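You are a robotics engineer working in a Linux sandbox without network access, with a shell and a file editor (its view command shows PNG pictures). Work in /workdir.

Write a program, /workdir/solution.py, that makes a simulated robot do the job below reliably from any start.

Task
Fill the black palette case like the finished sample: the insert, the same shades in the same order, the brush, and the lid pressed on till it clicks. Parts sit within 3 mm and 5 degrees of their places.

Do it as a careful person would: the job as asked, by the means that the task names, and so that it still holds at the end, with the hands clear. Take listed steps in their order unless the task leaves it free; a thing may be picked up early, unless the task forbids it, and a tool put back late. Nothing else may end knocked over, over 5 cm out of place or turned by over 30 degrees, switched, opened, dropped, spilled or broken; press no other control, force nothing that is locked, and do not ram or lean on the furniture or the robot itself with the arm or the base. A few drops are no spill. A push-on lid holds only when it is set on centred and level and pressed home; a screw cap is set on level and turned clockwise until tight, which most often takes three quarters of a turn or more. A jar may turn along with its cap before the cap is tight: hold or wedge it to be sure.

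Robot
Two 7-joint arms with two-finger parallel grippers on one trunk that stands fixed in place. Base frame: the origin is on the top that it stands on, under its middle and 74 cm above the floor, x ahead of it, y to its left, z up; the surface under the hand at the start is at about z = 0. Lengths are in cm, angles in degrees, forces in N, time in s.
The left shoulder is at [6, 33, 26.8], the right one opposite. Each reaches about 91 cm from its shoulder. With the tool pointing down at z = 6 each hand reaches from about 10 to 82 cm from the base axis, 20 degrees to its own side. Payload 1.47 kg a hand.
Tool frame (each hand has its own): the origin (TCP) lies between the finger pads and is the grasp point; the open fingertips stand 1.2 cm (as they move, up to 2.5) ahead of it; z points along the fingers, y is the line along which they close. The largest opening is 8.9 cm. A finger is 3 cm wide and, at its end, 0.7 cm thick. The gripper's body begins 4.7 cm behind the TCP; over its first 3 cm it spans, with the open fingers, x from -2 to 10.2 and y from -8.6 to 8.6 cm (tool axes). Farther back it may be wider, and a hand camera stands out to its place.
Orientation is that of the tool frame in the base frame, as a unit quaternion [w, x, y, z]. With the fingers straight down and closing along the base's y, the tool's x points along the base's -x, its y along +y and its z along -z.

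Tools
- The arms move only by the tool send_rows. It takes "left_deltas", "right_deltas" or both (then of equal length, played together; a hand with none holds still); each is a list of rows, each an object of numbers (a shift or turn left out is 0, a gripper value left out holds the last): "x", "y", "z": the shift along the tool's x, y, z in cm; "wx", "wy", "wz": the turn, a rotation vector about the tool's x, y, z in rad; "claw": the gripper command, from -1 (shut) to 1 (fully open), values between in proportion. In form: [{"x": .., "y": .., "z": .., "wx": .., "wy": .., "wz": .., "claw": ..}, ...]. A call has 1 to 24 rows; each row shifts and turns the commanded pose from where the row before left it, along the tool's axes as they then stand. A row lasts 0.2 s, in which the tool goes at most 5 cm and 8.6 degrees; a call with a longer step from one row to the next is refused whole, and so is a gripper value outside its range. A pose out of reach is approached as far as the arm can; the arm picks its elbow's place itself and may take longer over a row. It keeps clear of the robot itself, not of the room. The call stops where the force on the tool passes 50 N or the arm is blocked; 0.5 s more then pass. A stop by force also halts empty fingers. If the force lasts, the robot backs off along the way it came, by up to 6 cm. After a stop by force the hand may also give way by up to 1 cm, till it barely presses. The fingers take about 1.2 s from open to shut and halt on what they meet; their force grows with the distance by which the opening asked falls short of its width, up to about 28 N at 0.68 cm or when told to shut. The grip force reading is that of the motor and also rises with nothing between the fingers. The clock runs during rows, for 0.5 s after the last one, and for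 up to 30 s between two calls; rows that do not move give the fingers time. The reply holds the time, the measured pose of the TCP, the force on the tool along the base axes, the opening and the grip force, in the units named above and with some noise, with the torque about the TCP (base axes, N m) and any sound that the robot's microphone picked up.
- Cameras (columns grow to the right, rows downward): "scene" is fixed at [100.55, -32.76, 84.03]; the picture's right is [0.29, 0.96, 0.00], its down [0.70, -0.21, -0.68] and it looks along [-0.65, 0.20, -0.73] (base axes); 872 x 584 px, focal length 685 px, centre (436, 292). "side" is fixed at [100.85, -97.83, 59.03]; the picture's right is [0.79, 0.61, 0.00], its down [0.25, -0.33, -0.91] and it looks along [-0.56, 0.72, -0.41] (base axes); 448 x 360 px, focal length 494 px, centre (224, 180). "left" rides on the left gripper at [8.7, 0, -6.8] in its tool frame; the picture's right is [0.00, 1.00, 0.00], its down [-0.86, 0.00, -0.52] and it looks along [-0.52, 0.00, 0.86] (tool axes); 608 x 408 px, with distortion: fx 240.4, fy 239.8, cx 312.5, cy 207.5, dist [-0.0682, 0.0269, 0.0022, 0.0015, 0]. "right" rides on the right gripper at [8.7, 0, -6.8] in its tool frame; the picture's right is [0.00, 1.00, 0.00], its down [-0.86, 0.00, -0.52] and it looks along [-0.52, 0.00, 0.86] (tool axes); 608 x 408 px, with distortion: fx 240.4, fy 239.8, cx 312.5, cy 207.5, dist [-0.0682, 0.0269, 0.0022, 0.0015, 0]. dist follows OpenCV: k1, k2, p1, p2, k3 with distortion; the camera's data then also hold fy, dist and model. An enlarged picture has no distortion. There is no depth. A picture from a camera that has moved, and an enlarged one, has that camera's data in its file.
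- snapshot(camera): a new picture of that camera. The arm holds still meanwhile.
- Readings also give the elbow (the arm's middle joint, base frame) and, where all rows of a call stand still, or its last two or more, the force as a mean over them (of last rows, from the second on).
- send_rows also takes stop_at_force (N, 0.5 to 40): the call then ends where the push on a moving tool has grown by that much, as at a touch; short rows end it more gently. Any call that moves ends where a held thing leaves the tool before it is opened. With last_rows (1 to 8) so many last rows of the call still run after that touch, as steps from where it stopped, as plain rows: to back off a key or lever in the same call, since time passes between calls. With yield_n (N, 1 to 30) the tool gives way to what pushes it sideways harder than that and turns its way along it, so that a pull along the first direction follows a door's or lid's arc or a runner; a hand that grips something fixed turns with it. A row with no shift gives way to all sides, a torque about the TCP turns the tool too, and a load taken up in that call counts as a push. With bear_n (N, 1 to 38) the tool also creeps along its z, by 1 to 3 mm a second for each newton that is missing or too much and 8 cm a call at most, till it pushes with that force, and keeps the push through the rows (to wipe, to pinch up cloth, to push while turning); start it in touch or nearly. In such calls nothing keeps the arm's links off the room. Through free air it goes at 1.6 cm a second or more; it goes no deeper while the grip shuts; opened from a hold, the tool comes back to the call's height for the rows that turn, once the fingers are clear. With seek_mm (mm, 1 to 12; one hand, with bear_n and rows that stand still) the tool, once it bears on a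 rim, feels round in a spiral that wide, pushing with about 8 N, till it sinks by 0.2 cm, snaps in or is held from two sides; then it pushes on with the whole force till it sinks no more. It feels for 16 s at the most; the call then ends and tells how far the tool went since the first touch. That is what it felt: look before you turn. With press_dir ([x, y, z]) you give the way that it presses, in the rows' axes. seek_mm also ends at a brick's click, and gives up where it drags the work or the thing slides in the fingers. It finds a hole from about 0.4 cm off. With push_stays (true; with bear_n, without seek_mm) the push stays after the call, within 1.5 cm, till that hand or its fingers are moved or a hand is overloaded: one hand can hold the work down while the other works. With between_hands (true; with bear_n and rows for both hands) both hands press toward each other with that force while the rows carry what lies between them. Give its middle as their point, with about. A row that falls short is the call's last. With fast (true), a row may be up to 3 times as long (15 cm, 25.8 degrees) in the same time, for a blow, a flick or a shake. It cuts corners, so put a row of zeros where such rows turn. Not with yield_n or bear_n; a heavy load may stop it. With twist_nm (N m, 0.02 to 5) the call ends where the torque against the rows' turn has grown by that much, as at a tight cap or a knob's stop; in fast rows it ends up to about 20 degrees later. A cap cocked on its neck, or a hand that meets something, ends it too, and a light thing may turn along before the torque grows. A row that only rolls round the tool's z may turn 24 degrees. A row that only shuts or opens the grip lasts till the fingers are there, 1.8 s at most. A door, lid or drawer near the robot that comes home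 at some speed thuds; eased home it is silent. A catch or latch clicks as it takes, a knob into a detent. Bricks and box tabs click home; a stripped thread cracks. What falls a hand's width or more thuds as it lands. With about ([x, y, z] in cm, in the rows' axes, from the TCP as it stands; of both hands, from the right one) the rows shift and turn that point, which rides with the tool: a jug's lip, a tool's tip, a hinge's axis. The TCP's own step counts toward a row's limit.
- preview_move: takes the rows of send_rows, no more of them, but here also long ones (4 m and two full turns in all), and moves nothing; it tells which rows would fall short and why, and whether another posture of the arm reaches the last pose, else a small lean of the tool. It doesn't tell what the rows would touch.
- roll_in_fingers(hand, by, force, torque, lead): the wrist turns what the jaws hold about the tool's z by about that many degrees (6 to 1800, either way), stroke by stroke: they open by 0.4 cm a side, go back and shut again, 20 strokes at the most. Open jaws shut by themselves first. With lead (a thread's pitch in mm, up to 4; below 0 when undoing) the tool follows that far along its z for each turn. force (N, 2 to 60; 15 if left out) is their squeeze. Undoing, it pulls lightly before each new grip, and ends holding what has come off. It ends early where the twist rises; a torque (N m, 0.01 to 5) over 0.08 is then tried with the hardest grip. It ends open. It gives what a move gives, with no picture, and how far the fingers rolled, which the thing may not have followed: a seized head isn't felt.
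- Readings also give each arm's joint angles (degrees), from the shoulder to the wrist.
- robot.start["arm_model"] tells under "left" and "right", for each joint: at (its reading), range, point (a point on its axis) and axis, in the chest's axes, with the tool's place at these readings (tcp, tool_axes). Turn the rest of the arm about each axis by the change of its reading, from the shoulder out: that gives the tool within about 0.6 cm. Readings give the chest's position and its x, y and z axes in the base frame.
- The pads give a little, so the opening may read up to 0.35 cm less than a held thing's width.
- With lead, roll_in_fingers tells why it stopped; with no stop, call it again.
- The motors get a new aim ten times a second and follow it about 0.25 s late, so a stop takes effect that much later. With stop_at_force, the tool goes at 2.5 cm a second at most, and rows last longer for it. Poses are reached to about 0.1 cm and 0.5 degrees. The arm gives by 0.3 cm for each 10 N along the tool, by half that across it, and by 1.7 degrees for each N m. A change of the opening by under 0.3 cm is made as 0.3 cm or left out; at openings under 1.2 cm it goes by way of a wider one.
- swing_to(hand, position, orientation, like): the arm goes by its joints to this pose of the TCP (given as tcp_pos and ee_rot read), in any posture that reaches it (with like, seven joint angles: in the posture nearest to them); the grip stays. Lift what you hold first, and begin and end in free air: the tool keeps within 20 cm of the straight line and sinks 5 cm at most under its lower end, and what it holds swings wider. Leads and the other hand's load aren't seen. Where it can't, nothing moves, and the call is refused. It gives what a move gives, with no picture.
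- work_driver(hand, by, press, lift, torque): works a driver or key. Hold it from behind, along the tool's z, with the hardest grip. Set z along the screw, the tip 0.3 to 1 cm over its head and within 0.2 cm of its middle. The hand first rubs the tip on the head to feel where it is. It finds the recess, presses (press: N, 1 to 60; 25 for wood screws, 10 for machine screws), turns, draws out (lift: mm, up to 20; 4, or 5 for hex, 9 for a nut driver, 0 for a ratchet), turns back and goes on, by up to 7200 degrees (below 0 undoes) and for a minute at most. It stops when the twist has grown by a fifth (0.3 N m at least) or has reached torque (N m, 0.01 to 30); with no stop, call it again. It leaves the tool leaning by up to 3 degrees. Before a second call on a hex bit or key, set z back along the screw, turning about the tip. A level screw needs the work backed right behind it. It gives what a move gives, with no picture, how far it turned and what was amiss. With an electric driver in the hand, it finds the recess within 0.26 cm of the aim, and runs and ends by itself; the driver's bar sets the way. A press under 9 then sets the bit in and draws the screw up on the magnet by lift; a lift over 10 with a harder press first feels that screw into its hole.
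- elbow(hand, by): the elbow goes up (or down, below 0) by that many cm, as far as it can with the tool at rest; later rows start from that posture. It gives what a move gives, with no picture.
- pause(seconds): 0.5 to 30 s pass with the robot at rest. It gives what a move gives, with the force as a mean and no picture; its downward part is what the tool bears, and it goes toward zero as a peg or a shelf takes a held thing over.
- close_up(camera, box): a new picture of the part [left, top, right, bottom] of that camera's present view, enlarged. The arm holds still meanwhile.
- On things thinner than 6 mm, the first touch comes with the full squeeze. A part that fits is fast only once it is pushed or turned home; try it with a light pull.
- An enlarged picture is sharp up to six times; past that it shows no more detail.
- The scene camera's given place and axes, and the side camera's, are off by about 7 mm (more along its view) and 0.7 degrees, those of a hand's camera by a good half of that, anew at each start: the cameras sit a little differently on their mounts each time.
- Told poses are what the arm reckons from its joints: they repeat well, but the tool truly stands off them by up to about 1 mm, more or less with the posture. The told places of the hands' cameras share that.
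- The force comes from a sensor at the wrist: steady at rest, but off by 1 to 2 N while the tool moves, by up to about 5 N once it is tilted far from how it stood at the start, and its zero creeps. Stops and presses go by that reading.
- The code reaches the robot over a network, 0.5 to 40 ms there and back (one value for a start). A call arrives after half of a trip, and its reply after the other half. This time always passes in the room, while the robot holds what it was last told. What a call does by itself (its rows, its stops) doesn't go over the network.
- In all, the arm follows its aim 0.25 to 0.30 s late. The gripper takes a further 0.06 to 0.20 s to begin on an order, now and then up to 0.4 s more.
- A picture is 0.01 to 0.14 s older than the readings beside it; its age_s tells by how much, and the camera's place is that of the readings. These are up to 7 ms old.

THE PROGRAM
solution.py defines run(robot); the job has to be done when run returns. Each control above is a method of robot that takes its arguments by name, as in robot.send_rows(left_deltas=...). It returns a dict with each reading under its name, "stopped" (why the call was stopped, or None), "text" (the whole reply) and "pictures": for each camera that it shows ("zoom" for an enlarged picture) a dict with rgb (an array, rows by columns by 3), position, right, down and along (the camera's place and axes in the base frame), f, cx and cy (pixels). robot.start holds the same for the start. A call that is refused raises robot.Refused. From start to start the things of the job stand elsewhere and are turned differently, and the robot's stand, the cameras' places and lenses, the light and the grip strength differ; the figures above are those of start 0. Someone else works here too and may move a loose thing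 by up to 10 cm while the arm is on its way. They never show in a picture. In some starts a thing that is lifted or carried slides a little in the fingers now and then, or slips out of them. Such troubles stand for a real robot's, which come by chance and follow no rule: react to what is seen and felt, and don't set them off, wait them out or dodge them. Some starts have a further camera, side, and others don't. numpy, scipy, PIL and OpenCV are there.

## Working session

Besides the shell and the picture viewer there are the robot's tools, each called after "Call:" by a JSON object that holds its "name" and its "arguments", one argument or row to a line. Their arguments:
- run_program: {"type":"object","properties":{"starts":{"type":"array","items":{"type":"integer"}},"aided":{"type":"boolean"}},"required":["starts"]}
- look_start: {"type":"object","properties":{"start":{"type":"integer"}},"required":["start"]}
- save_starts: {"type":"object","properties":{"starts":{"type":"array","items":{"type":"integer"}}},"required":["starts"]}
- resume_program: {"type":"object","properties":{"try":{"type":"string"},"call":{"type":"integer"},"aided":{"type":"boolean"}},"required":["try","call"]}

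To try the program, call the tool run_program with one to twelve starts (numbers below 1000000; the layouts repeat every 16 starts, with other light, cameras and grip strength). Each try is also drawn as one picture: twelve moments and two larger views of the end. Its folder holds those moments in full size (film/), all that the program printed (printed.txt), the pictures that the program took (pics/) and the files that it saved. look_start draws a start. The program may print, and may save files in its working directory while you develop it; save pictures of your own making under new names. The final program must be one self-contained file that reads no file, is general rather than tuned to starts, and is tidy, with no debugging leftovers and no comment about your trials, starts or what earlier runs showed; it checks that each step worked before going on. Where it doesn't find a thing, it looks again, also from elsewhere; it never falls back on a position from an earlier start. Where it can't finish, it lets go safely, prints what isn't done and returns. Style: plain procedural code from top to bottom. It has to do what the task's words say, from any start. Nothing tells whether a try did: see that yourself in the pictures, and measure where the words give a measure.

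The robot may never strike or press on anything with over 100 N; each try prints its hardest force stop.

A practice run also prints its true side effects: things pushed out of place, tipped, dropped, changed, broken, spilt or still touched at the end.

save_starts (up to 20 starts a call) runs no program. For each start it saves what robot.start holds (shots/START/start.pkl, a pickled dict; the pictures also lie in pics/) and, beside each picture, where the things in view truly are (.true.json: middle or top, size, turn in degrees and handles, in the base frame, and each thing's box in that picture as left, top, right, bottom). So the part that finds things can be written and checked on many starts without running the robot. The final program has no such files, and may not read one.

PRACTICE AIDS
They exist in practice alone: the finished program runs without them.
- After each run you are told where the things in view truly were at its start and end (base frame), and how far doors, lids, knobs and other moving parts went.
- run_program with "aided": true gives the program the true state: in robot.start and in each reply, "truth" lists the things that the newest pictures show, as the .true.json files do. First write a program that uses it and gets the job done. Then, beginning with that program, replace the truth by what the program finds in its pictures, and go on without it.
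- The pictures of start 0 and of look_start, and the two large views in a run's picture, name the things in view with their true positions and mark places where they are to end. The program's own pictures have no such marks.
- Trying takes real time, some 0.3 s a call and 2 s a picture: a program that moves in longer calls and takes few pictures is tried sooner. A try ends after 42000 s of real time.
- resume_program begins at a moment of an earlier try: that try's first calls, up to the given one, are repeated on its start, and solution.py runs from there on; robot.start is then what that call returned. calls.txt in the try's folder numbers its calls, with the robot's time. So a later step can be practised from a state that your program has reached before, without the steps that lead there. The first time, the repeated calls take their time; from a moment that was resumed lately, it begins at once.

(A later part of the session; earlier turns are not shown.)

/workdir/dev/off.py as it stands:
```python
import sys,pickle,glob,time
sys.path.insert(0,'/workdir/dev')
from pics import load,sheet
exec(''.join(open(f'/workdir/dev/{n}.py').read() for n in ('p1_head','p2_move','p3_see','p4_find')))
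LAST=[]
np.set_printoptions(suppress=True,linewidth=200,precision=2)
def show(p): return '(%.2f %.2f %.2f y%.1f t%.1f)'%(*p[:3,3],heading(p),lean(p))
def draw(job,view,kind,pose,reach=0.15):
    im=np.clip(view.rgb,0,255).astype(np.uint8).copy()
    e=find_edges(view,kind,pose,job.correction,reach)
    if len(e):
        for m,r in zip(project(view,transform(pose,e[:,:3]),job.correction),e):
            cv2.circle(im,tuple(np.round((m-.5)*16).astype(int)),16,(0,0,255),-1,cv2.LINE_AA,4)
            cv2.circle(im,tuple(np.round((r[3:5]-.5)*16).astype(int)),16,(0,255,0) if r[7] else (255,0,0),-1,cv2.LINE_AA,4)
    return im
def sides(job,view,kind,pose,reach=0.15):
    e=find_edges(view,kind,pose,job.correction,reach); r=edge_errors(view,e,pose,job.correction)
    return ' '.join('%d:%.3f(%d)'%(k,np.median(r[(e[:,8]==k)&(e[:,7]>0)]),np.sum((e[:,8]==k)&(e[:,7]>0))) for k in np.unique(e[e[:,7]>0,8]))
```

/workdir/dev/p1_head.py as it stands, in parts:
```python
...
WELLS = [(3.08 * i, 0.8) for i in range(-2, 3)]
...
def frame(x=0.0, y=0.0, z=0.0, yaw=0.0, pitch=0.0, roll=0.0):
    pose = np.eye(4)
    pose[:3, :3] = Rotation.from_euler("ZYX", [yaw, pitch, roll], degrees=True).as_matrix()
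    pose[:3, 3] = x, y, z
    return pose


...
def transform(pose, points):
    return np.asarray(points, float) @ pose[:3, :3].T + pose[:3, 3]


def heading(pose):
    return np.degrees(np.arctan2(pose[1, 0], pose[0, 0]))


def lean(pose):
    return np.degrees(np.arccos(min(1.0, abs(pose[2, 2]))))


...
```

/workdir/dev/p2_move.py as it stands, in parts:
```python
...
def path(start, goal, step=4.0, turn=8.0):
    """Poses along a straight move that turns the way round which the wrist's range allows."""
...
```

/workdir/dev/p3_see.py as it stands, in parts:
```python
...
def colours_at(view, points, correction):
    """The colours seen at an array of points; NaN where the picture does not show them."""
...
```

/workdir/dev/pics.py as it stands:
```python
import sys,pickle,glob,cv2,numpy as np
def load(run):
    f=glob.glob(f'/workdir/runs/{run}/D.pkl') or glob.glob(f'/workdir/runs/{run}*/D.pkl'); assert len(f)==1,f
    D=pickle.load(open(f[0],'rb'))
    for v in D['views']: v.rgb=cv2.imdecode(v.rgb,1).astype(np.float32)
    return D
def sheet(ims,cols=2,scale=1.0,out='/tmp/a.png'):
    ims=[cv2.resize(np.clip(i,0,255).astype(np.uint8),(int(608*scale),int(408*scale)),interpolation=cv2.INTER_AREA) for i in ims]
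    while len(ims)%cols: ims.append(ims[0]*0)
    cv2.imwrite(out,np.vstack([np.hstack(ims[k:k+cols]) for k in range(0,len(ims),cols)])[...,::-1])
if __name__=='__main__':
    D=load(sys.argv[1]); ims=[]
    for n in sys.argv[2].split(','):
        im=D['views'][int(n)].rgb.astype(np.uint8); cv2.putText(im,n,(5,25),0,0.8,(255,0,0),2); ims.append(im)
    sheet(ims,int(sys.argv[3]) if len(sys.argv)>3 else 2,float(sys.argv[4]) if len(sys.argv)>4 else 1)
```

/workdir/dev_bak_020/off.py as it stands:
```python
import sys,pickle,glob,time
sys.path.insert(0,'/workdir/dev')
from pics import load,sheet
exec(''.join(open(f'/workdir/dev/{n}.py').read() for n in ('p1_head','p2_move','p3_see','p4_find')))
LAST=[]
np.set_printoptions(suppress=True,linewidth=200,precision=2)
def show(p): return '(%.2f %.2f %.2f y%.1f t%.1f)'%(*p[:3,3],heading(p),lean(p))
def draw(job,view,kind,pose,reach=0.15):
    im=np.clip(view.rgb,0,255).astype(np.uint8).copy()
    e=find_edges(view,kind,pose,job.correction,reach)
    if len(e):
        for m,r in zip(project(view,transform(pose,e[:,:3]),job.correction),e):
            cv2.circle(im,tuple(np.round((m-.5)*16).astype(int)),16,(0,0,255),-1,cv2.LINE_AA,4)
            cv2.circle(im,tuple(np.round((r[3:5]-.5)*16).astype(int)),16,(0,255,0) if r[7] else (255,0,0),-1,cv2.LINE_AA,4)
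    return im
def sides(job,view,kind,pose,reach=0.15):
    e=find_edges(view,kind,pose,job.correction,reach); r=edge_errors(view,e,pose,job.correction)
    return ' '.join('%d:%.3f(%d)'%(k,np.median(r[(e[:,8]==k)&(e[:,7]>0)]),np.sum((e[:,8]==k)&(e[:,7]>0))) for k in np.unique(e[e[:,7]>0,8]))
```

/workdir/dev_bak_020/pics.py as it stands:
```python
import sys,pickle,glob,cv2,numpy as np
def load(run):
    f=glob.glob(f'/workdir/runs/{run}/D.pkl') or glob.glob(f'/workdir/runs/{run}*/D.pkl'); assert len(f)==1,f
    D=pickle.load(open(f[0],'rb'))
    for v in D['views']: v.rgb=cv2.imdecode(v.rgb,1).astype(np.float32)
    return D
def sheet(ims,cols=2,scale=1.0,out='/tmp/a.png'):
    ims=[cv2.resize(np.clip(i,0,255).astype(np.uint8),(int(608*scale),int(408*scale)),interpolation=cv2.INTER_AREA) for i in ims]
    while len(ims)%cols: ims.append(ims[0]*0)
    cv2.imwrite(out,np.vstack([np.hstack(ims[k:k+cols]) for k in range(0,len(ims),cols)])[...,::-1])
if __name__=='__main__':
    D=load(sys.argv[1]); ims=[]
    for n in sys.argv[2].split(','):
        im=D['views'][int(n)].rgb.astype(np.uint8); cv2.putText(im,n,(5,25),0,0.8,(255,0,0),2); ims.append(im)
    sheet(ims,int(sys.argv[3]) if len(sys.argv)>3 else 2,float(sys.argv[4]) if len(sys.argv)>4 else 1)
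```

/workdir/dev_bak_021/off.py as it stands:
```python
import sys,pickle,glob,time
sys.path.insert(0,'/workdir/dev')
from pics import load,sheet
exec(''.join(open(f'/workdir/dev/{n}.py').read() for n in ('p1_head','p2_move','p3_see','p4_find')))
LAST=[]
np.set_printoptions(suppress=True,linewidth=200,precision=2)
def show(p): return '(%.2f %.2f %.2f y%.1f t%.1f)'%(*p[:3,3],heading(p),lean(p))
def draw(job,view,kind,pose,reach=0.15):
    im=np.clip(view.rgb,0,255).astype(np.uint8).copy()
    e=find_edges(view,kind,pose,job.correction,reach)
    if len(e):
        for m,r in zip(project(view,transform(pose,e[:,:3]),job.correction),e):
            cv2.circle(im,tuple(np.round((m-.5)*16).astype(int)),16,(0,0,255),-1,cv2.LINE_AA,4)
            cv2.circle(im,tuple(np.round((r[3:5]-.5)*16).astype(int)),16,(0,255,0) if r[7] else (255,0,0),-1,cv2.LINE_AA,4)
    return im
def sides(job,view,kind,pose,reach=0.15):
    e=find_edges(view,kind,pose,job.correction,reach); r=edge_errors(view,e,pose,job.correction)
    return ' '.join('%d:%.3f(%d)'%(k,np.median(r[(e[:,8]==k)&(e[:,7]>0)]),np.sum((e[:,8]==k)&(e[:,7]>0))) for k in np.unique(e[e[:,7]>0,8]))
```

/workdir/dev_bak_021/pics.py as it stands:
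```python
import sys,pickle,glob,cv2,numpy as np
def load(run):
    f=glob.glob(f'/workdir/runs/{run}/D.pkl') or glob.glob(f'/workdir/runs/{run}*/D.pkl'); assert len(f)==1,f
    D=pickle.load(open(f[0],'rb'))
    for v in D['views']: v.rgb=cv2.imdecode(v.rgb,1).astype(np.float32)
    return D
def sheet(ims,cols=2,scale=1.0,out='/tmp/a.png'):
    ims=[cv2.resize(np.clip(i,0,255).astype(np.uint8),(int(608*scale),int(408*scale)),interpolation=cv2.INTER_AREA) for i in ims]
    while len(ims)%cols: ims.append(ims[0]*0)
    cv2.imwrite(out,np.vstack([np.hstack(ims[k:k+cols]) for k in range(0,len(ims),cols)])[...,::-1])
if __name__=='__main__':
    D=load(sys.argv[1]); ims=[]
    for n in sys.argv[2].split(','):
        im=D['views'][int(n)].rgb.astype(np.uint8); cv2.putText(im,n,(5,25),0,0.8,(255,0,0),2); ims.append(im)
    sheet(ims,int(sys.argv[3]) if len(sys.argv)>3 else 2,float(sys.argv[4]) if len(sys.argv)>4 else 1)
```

View /tmp/a.png

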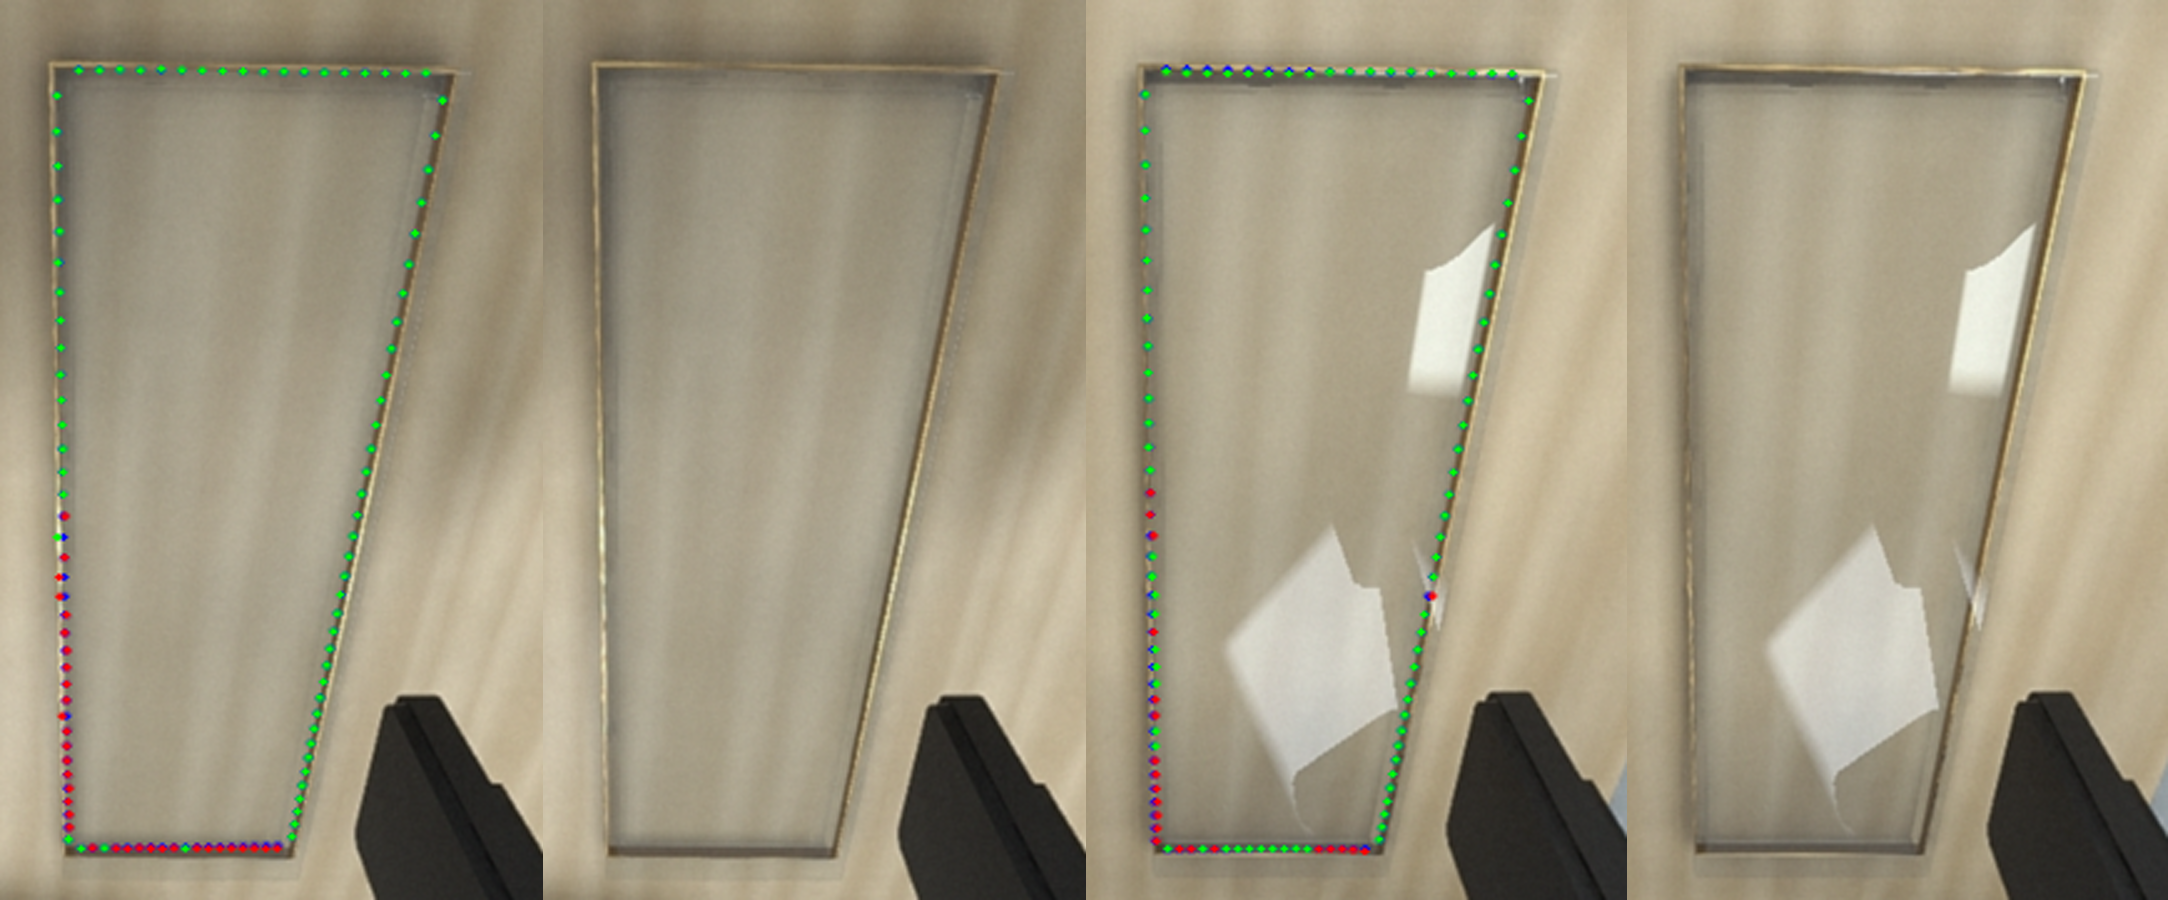

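View /tmp/b.png

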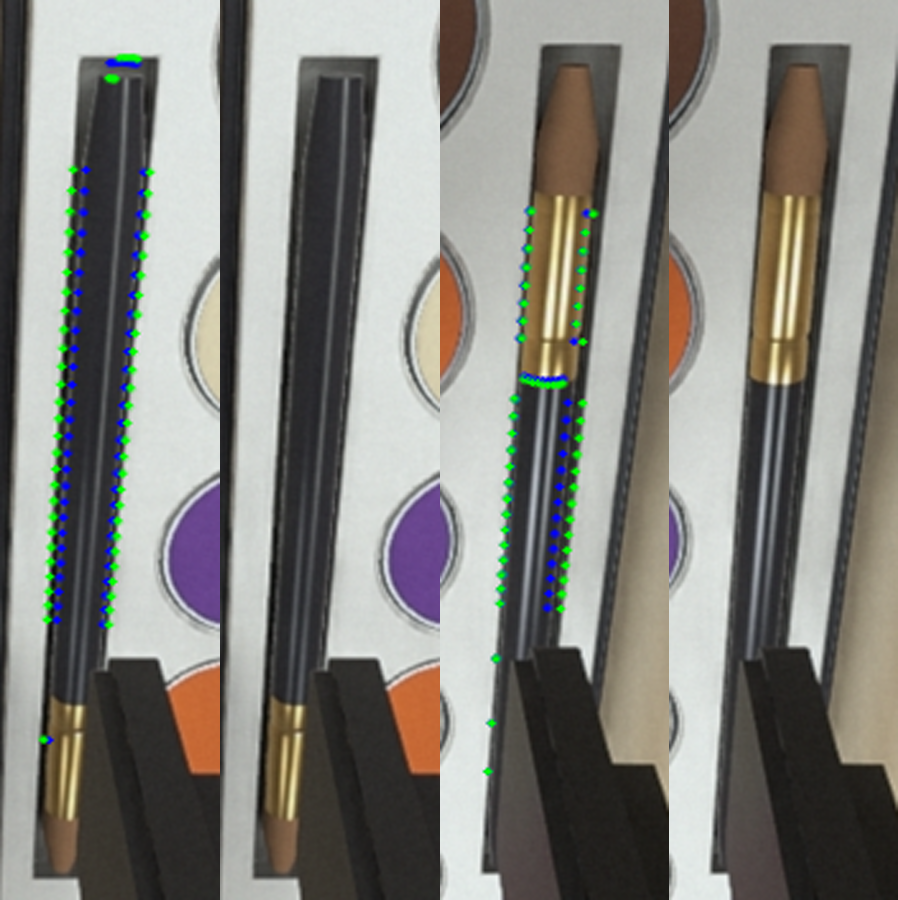

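```bash
cd /workdir; ls shots | tr '\n' ' '; echo; ls shots/0 shots/0/pics; for r in runs/02[015]_*; do echo $r $(grep -a '^< plan' $r/log.txt | grep -o "'shade 2', '[^']*', array([^)]*)" ) $(grep -a 'shade \[' $r/log.txt | awk '/True/' | sed -n '5,12p' | cut -c11-27 | tr '\n' ' '); done
```

```text
0 1 10 11 12 13 14 15 2 3 4 5 6 7 8 9 
shots/0:
pics
start.pkl

shots/0/pics:
000_left.json
000_left.png
000_left.true.json
000_right.json
000_right.png
000_right.true.json
000_scene.json
000_scene.png
000_scene.true.json
000_side.json
000_side.png
000_side.true.json
runs/020_start0 'shade 2', '(44.53 -29.10 2.50 y0.0 t0.0)', array([254.06, 254.06, 225. ], dtype=float32) [131. 117. 93.] [204. 183. 148.] [121. 74. 150.] [59. 39. 73.] [12 [104. 63. 130.] [231. 120. 57.] [145. 71. 39.] [211. 104. 48.]
runs/020_start1 'shade 2', '(48.04 -32.57 2.45 y0.0 t0.0)', array([254.5 , 254.54, 236.53], dtype=float32) [135. 123. 102.] [219. 200. 169.] [123. 78. 163.] [73. 50. 96.] [12 [ 97. 60. 130.] [253. 135. 68.] [132. 66. 37.] [199. 98. 48.]
runs/021_start0 'shade 2', '(44.49 -29.11 2.50 y0.0 t0.0)', array([253.13, 249.13, 215.32], dtype=float32) [138. 123. 99.] [198. 178. 143.] [131. 81. 160.] [56. 37. 69.] [12 [ 95. 57. 119.] [241. 130. 66.] [132. 65. 35.] [193. 93. 43.]
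runs/021_start1 'shade 2', '(48.00 -32.56 2.45 y0.0 t0.0)', array([250. , 241.36, 216.32], dtype=float32) [134. 121. 101.] [199. 181. 153.] [145. 92. 188.] [64. 43. 84.] [12 [ 98. 61. 130.] [255. 149. 80.] [129. 64. 36.] [201. 99. 49.]
runs/025_start2 'shade 2', '(44.46 -29.32 2.44 y0.0 t0.0)', array([253.62, 253.79, 239.99], dtype=float32) [254. 254. 219.] [189. 166. 132.] [254. 253. 216.] [147. 131. 106.] [221. 200. 162.] [147. 91. 181.] [76. 51. 93.] [13 [112. 69. 142.]
runs/025_start3 'shade 2', '(44.57 -29.05 2.49 y0.0 t0.0)', array([241.01, 238.81, 214.03], dtype=float32) [114. 108. 92.] [188. 178. 153.] [120. 80. 168.] [58. 41. 81.] [11 [ 84. 54. 120.] [236. 130. 68.] [117. 62. 36.] [222. 118. 60.]
runs/025_start4 'shade 2', '(44.66 -29.14 2.48 y0.0 t0.0)', array([254.05, 254.16, 236.32], dtype=float32) [132. 116. 95.] [187. 167. 138.] [142. 88. 177.] [58. 38. 73.] [12 [ 88. 53. 113.] [248. 137. 73.] [127. 61. 34.] [186. 90. 43.]
runs/025_start5 'shade 2', '(44.67 -28.91 2.50 y0.0 t0.0)', array([253.56, 253.51, 223.78], dtype=float32) [108. 93. 82.] [218. 190. 153.] [238. 206. 167.] [214. 187. 150.] [229. 200. 163.] [187. 161. 128.] [211. 185. 150.] [216. 190. 155.]
runs/025_start6 'shade 2', '(44.38 -28.94 2.47 y0.0 t0.0)', array([254.24, 254.27, 229.63], dtype=float32) [142. 129. 104.] [196. 180. 146.] [142. 90. 178.] [70. 47. 89.] [13 [ 95. 59. 122.] [254. 157. 86.] [151. 76. 42.] [201. 100. 47.]
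runs/025_start7 'shade 2', '(44.31 -29.24 2.51 y0.0 t0.0)', array([236.46, 235.04, 207.02], dtype=float32) [110. 105. 87.] [222. 215. 181.] [112. 73. 153.] [55. 40. 76.] [10 [103. 66. 142.] [213. 115. 57.] [114. 58. 33.] [224. 119. 59.]
```

Call:
{"name": "save_starts", "arguments": {
  "starts": [16,17,18,19,20,21,22,23,24,25,26,27,28,29,30,31,32,33,34,35]
}}

```text
shots/16: start.pkl, pics/000_scene.true.json, pics/000_right.true.json, pics/000_left.true.json, pics/000_side.true.json
shots/17: start.pkl, pics/000_scene.true.json, pics/000_right.true.json, pics/000_left.true.json, pics/000_side.true.json
shots/18: start.pkl, pics/000_scene.true.json, pics/000_right.true.json, pics/000_left.true.json, pics/000_side.true.json
shots/19: start.pkl, pics/000_scene.true.json, pics/000_right.true.json, pics/000_left.true.json, pics/000_side.true.json
shots/20: start.pkl, pics/000_scene.true.json, pics/000_right.true.json, pics/000_left.true.json, pics/000_side.true.json
shots/21: start.pkl, pics/000_scene.true.json, pics/000_right.true.json, pics/000_left.true.json, pics/000_side.true.json
shots/22: start.pkl, pics/000_scene.true.json, pics/000_right.true.json, pics/000_left.true.json, pics/000_side.true.json
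shots/23: start.pkl, pics/000_scene.true.json, pics/000_right.true.json, pics/000_left.true.json, pics/000_side.true.json
shots/24: start.pkl, pics/000_scene.true.json, pics/000_right.true.json, pics/000_left.true.json, pics/000_side.true.json
shots/25: start.pkl, pics/000_scene.true.json, pics/000_right.true.json, pics/000_left.true.json, pics/000_side.true.json
shots/26: start.pkl, pics/000_scene.true.json, pics/000_right.true.json, pics/000_left.true.json, pics/000_side.true.json
shots/27: start.pkl, pics/000_scene.true.json, pics/000_right.true.json, pics/000_left.true.json, pics/000_side.true.json
shots/28: start.pkl, pics/000_scene.true.json, pics/000_right.true.json, pics/000_left.true.json, pics/000_side.true.json
shots/29: start.pkl, pics/000_scene.true.json, pics/000_right.true.json, pics/000_left.true.json, pics/000_side.true.json
shots/30: start.pkl, pics/000_scene.true.json, pics/000_right.true.json, pics/000_left.true.json, pics/000_side.true.json
shots/31: start.pkl, pics/000_scene.true.json, pics/000_right.true.json, pics/000_left.true.json, pics/000_side.true.json
shots/32: start.pkl, pics/000_scene.true.json, pics/000_right.true.json, pics/000_left.true.json, pics/000_side.true.json
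shots/33: start.pkl, pics/000_scene.true.json, pics/000_right.true.json, pics/000_left.true.json, pics/000_side.true.json
shots/34: start.pkl, pics/000_scene.true.json, pics/000_right.true.json, pics/000_left.true.json, pics/000_side.true.json
shots/35: start.pkl, pics/000_scene.true.json, pics/000_right.true.json, pics/000_left.true.json, pics/000_side.true.json
```

```bash
cd /workdir; cat > /tmp/t.py <<'E'
import cv2,numpy as np,json,os
ims=[]
for s in range(36):
    im=cv2.imread(f'/workdir/shots/{s}/pics/000_right.png'); 
    rgb=im[...,::-1].astype(float)
    wood=(rgb[...,0]-0.82*rgb[...,2]>35)&(rgb[...,1]>0.75*rgb[...,0])&(rgb[...,2]>.55*rgb[...,0])
    print(s,np.percentile(rgb[wood],50,axis=0),np.percentile(rgb[wood],90,axis=0), end=' | ' if s%2==0 else '\n')
    im=cv2.resize(im,None,fx=.5,fy=.5,interpolation=cv2.INTER_AREA); cv2.putText(im,str(s),(5,20),0,.7,(0,0,255),2); ims.append(im)
cv2.imwrite('/tmp/a.png',np.vstack([np.hstack(ims[i:i+6]) for i in range(0,36,6)]))
E
python3 /tmp/t.py
```

```text
0 [206. 202. 196.] [227. 214. 211.] | 1 [221. 198. 170.] [246. 228. 217.]
2 [213. 213. 205.] [241. 237. 235.] | 3 [214. 198. 167.] [228. 213. 183.]
4 [210. 199. 172.] [230. 216. 217.] | 5 [220. 215. 211.] [234. 226. 224.]
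6 [194. 176. 149.] [222. 208. 180.] | 7 [191. 178. 151.] [210. 199. 176.]
8 [187. 185. 178.] [197. 196. 190.] | 9 [193. 173. 143.] [215. 197. 188.]
10 [238. 219. 185.] [255. 248. 224.] | 11 [210. 197. 168.] [237. 214. 211.]
12 [219. 204. 171.] [242. 227. 193.] | 13 [189. 173. 144.] [214. 196. 167.]
14 [193. 174. 142.] [213. 199. 191.] | 15 [198. 187. 157.] [223. 203. 199.]
16 [203. 198. 191.] [221. 209. 205.] | 17 [226. 220. 219.] [237. 231. 231.]
18 [210. 205. 196.] [229. 220. 214.] | 19 [200. 183. 153.] [227. 212. 192.]
20 [177. 160. 133.] [208. 187. 159.] | 21 [200. 192. 175.] [223. 210. 201.]
22 [166. 147. 118.] [187. 166. 139.] | 23 [219. 203. 174.] [245.9 232.  202. ]
24 [217. 213. 191.] [240. 228. 228.] | 25 [190. 170. 143.] [214. 196. 194.]
26 [204. 198. 188.] [223. 211. 203.] | 27 [207. 191. 162.] [240. 224. 196.]
28 [223. 208. 188.] [254. 238. 226.] | 29 [204. 185. 155.] [225. 208. 208.]
30 [208. 202. 195.] [223. 215. 211.] | 31 [202. 195. 187.] [224. 212. 209.]
32 [209. 201. 193.] [222. 212. 206.] | 33 [217. 203. 177.] [249. 238. 218.]
34 [205. 196. 166.] [223. 210. 211.] | 35 [212. 191. 159.] [235. 214. 197.]
```

View /tmp/a.png

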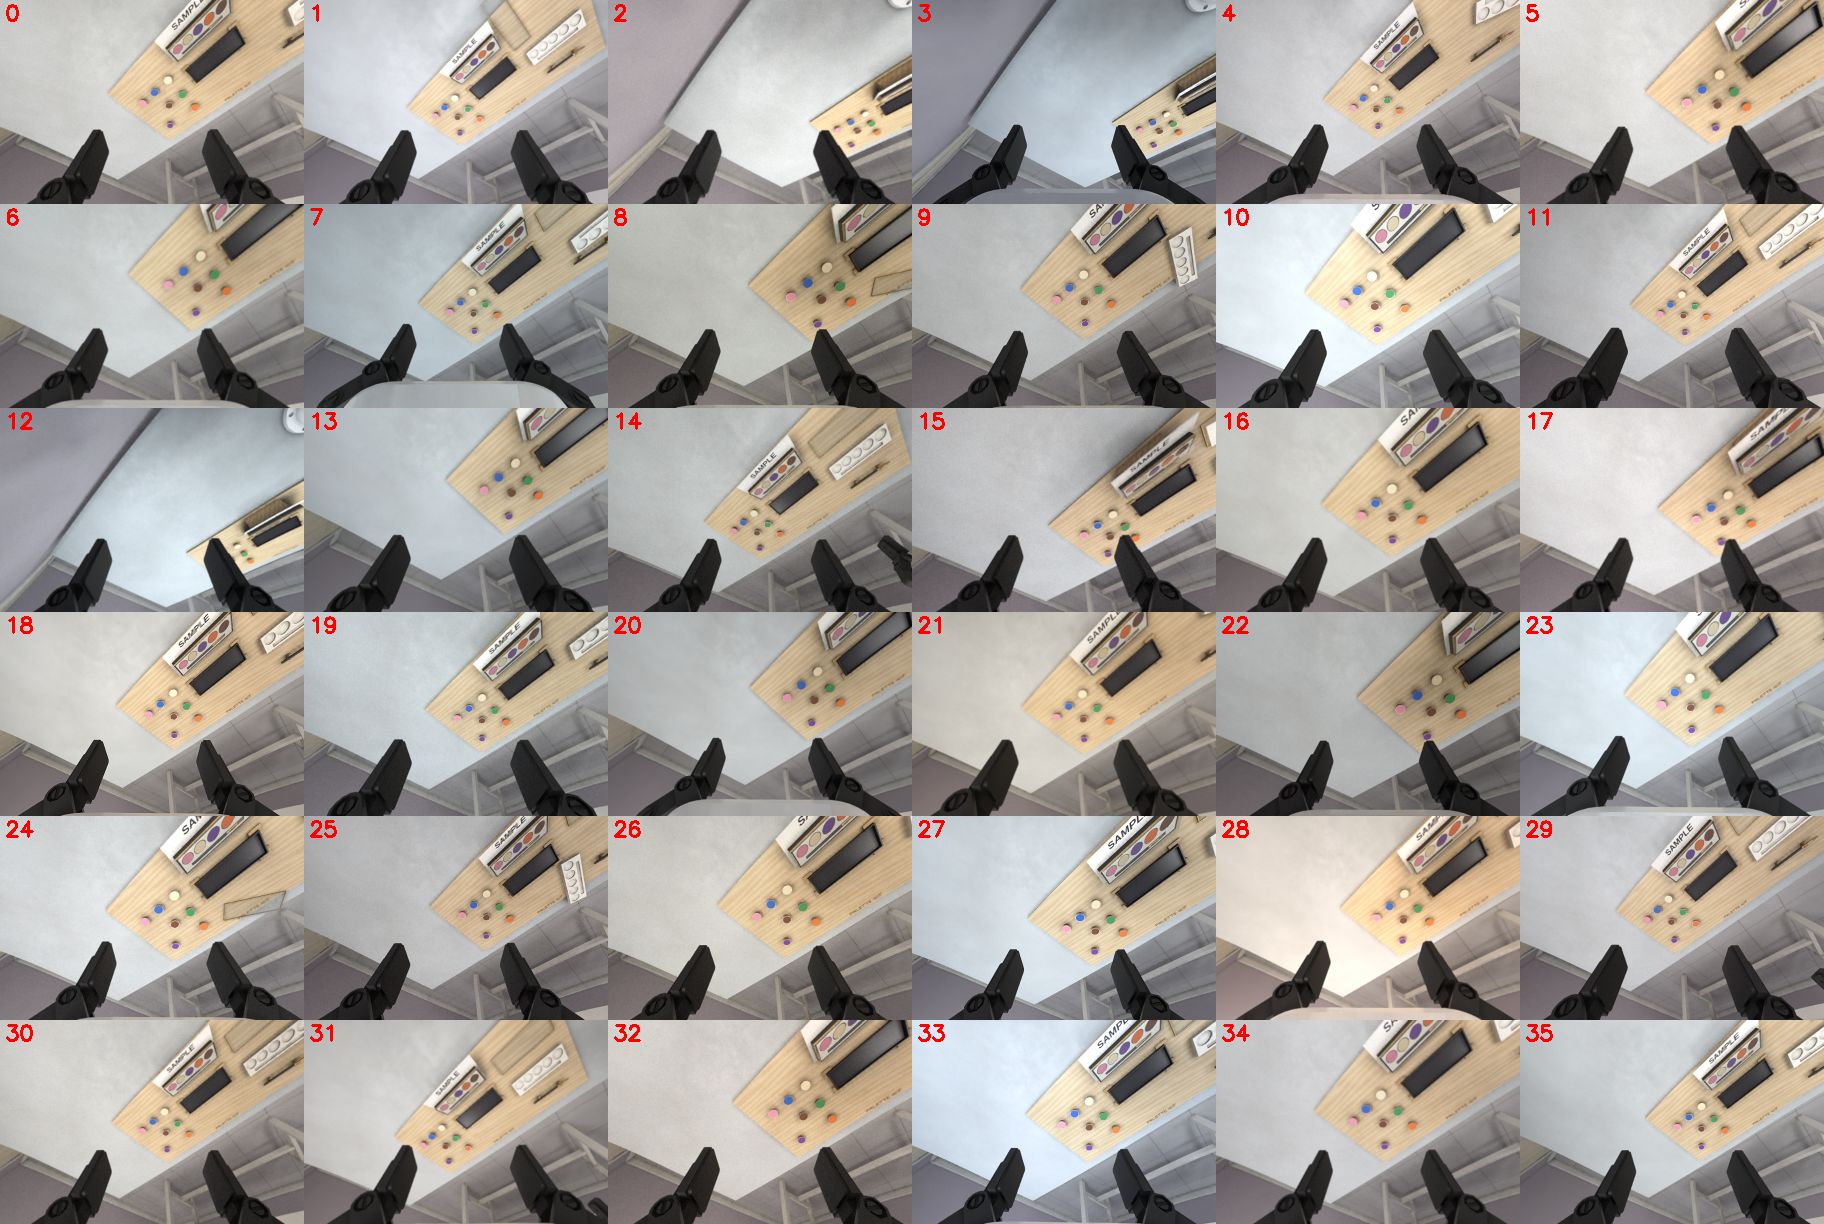

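```bash
cd /workdir; cp -r dev dev_bak_025; cat > /tmp/t.py <<'E'
exec(open('/workdir/dev/off.py').read())
import os
angles = np.radians(np.arange(0, 360, 10))
ring = np.column_stack([np.cos(angles), np.sin(angles), 0 * angles])
def old(view,option,corr):
    rings = np.array([[(x, y, 0) + r * ring for x, y in WELLS] for r in (0.9, 1.2, 1.28, 1.36, 1.55)])
    light = colours_at(view, transform(option, rings), corr).mean(axis=-1)
    return np.nansum(np.clip(np.minimum(light[0], light[4]) - light[1:4].min(axis=0), -15, 15))/180
def new(view,option,corr):
    rings = np.array([[(x, y, 0) + r * ring for x, y in WELLS] for r in np.linspace(1.1,1.5,9)])
    light = colours_at(view, transform(option, rings), corr).mean(axis=-1)
    return np.nanmean(np.minimum(np.ptp(light,axis=0),25))
for run in sorted(os.path.basename(os.path.dirname(p)) for p in glob.glob('/workdir/runs/02*/D.pkl')):
    D=load(run); out=[]; seen=set()
    for i,f in enumerate(D['fits']):
        ns,k,guess,p,q,corr,screens=f[:7]
        if k!='insert' or len(ns)>1 or q<0.7 or ns[0] in seen: continue
        v=D['views'][ns[0]]; v.screens=screens[0]
        if len(f)>8 and f[8].get('min_sides')==1: continue
        seen.add(ns[0])
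        a,b=new(v,p,corr),new(v,p@frame(yaw=180),corr); oa,ob=old(v,p,corr),old(v,p@frame(yaw=180),corr)
        out.append('%s%d:%.0f/%.0f%s'%('S' if lean(p)>20 else '',ns[0],max(a,b),min(a,b),'' if (a>b)==(oa>ob) else '!(%.0f)'%heading(p if a>b else p@frame(yaw=180))))
    print(run,' '.join(out[:22]))
E
python3 /tmp/t.py
```

```text
020_start0 S13:24/12 S15:25/12 S16:25/13 S17:25/12 19:24/13 20:24/13 22:25/12 23:25/12 26:24/12 28:25/12 31:24/12 33:25/12 36:24/12 38:25/12 41:24/12 43:25/12 46:25/12 48:25/12 51:25/10!(135)
020_start1 S13:24/11 S15:25/11 S16:25/12 S17:25/11 19:24/12 20:22/12 22:25/11 23:25/11 26:24/12 28:25/11 31:24/12 33:25/11 36:24/11 38:25/11 41:24/12 43:25/11 46:24/11 48:25/11 51:25/10!(135)
021_start0 S14:24/12 S16:25/12 S17:25/12 S18:25/13 21:24/13 23:24/13 25:24/12 27:24/12 32:22/10 35:24/13 40:23/11 43:24/13 48:24/12 51:24/13 56:25/13 59:25/13 64:25/9 67:25/13 72:25/11!(135) 75:25/13 80:25/13
021_start1 S14:23/11 S16:25/11 S17:25/12 S18:25/11 21:24/11 23:22/12 25:24/12 27:24/11 32:22/11 35:24/11 40:23/11 43:25/12 48:24/11 51:25/12 56:25/13 59:25/12 64:25/13 67:25/12 72:25/9 75:25/13 80:25/13
022_start2 S14:24/13 S16:25/13 S17:25/13 S18:25/13 21:24/13 23:22/13 27:24/13 29:22/13 35:20/9 37:22/13 39:24/13 41:24/12 46:22/11 49:24/13 53:24/13
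022_start3 S14:24/12 S16:25/11 S17:25/11 S18:25/12 21:24/12 23:23/13 27:24/12 29:23/13 33:24/12 35:23/13 39:24/12 41:23/12 43:18/13!(138) 45:25/11 47:24/12 51:24/12 53:24/12 57:18/14 59:25/11 61:23/12 65:24/12 67:23/13
022_start4 S14:23/12 S16:25/12 S17:25/13 S18:25/12 21:24/13 23:24/12 27:24/12 29:24/12 33:24/12 35:24/13 39:24/12 41:24/13 45:24/13 47:24/13 51:24/13 53:24/12 57:24/12 59:24/13 63:24/12 65:24/13 69:24/12 71:24/13
022_start5 S14:24/13 S16:25/13 S17:24/13 S18:25/13 21:23/12 23:24/13 27:24/12 29:24/13 33:24/13 35:24/13
022_start6 S14:24/12 S16:25/11 S17:25/12 S18:25/12 21:23/11 23:22/12 27:23/11 29:10/9!(135) 34:24/12 36:22/12 40:23/11 42:22/12 46:23/11 48:22/12 53:24/12 55:23/12 59:24/11 61:24/12 65:23/11 67:23/11 71:24/12 73:24/12
022_start7 S14:24/12 S16:25/11 S17:25/11 S18:25/12 21:24/12 23:23/12 27:24/12 29:24/12 33:24/12 35:23/11 39:24/12 41:24/11 45:24/12 47:23/12 51:24/12 53:24/12 57:24/12 59:24/12 63:24/12 65:24/12 69:24/12 71:24/12
025_start2 S14:24/13 S16:25/13 S17:25/13 S18:25/13 21:24/13 23:22/13 26:24/13 28:24/13 37:24/13 46:24/12 55:24/12 64:25/12 73:25/12!(135)
025_start3 S14:24/12 S16:25/11 S17:25/11 S18:25/12 21:24/12 23:23/13 26:24/11 28:24/11 37:24/11 46:24/12 55:25/12 64:25/11 73:25/11 82:25/12
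025_start4 S14:24/13 S16:25/12 S17:25/13 S18:25/13 21:24/13 23:24/12 26:24/12 28:25/13 37:24/13 46:24/13 55:24/12 64:24/12 73:25/12 82:25/14
025_start5 S14:24/13 S16:25/13 S17:24/13 S18:25/13 21:23/12 23:24/13 26:24/12 28:24/12 37:24/12 41:24/12 72:24/13 81:23/12 90:24/13 99:25/13!(135)
025_start6 S14:24/12 S16:25/12 S17:24/12 S18:25/12 21:24/11 23:23/12 26:24/12 28:24/12 37:24/12 46:24/12 55:24/12 64:24/12 73:25/12!(135)
025_start7 S14:24/12 S16:25/12 S17:24/12 S18:25/12 21:24/12 23:24/12 26:24/11 28:25/12 37:25/12 46:24/12 55:25/12 64:25/12 73:25/12 89:25/12
```

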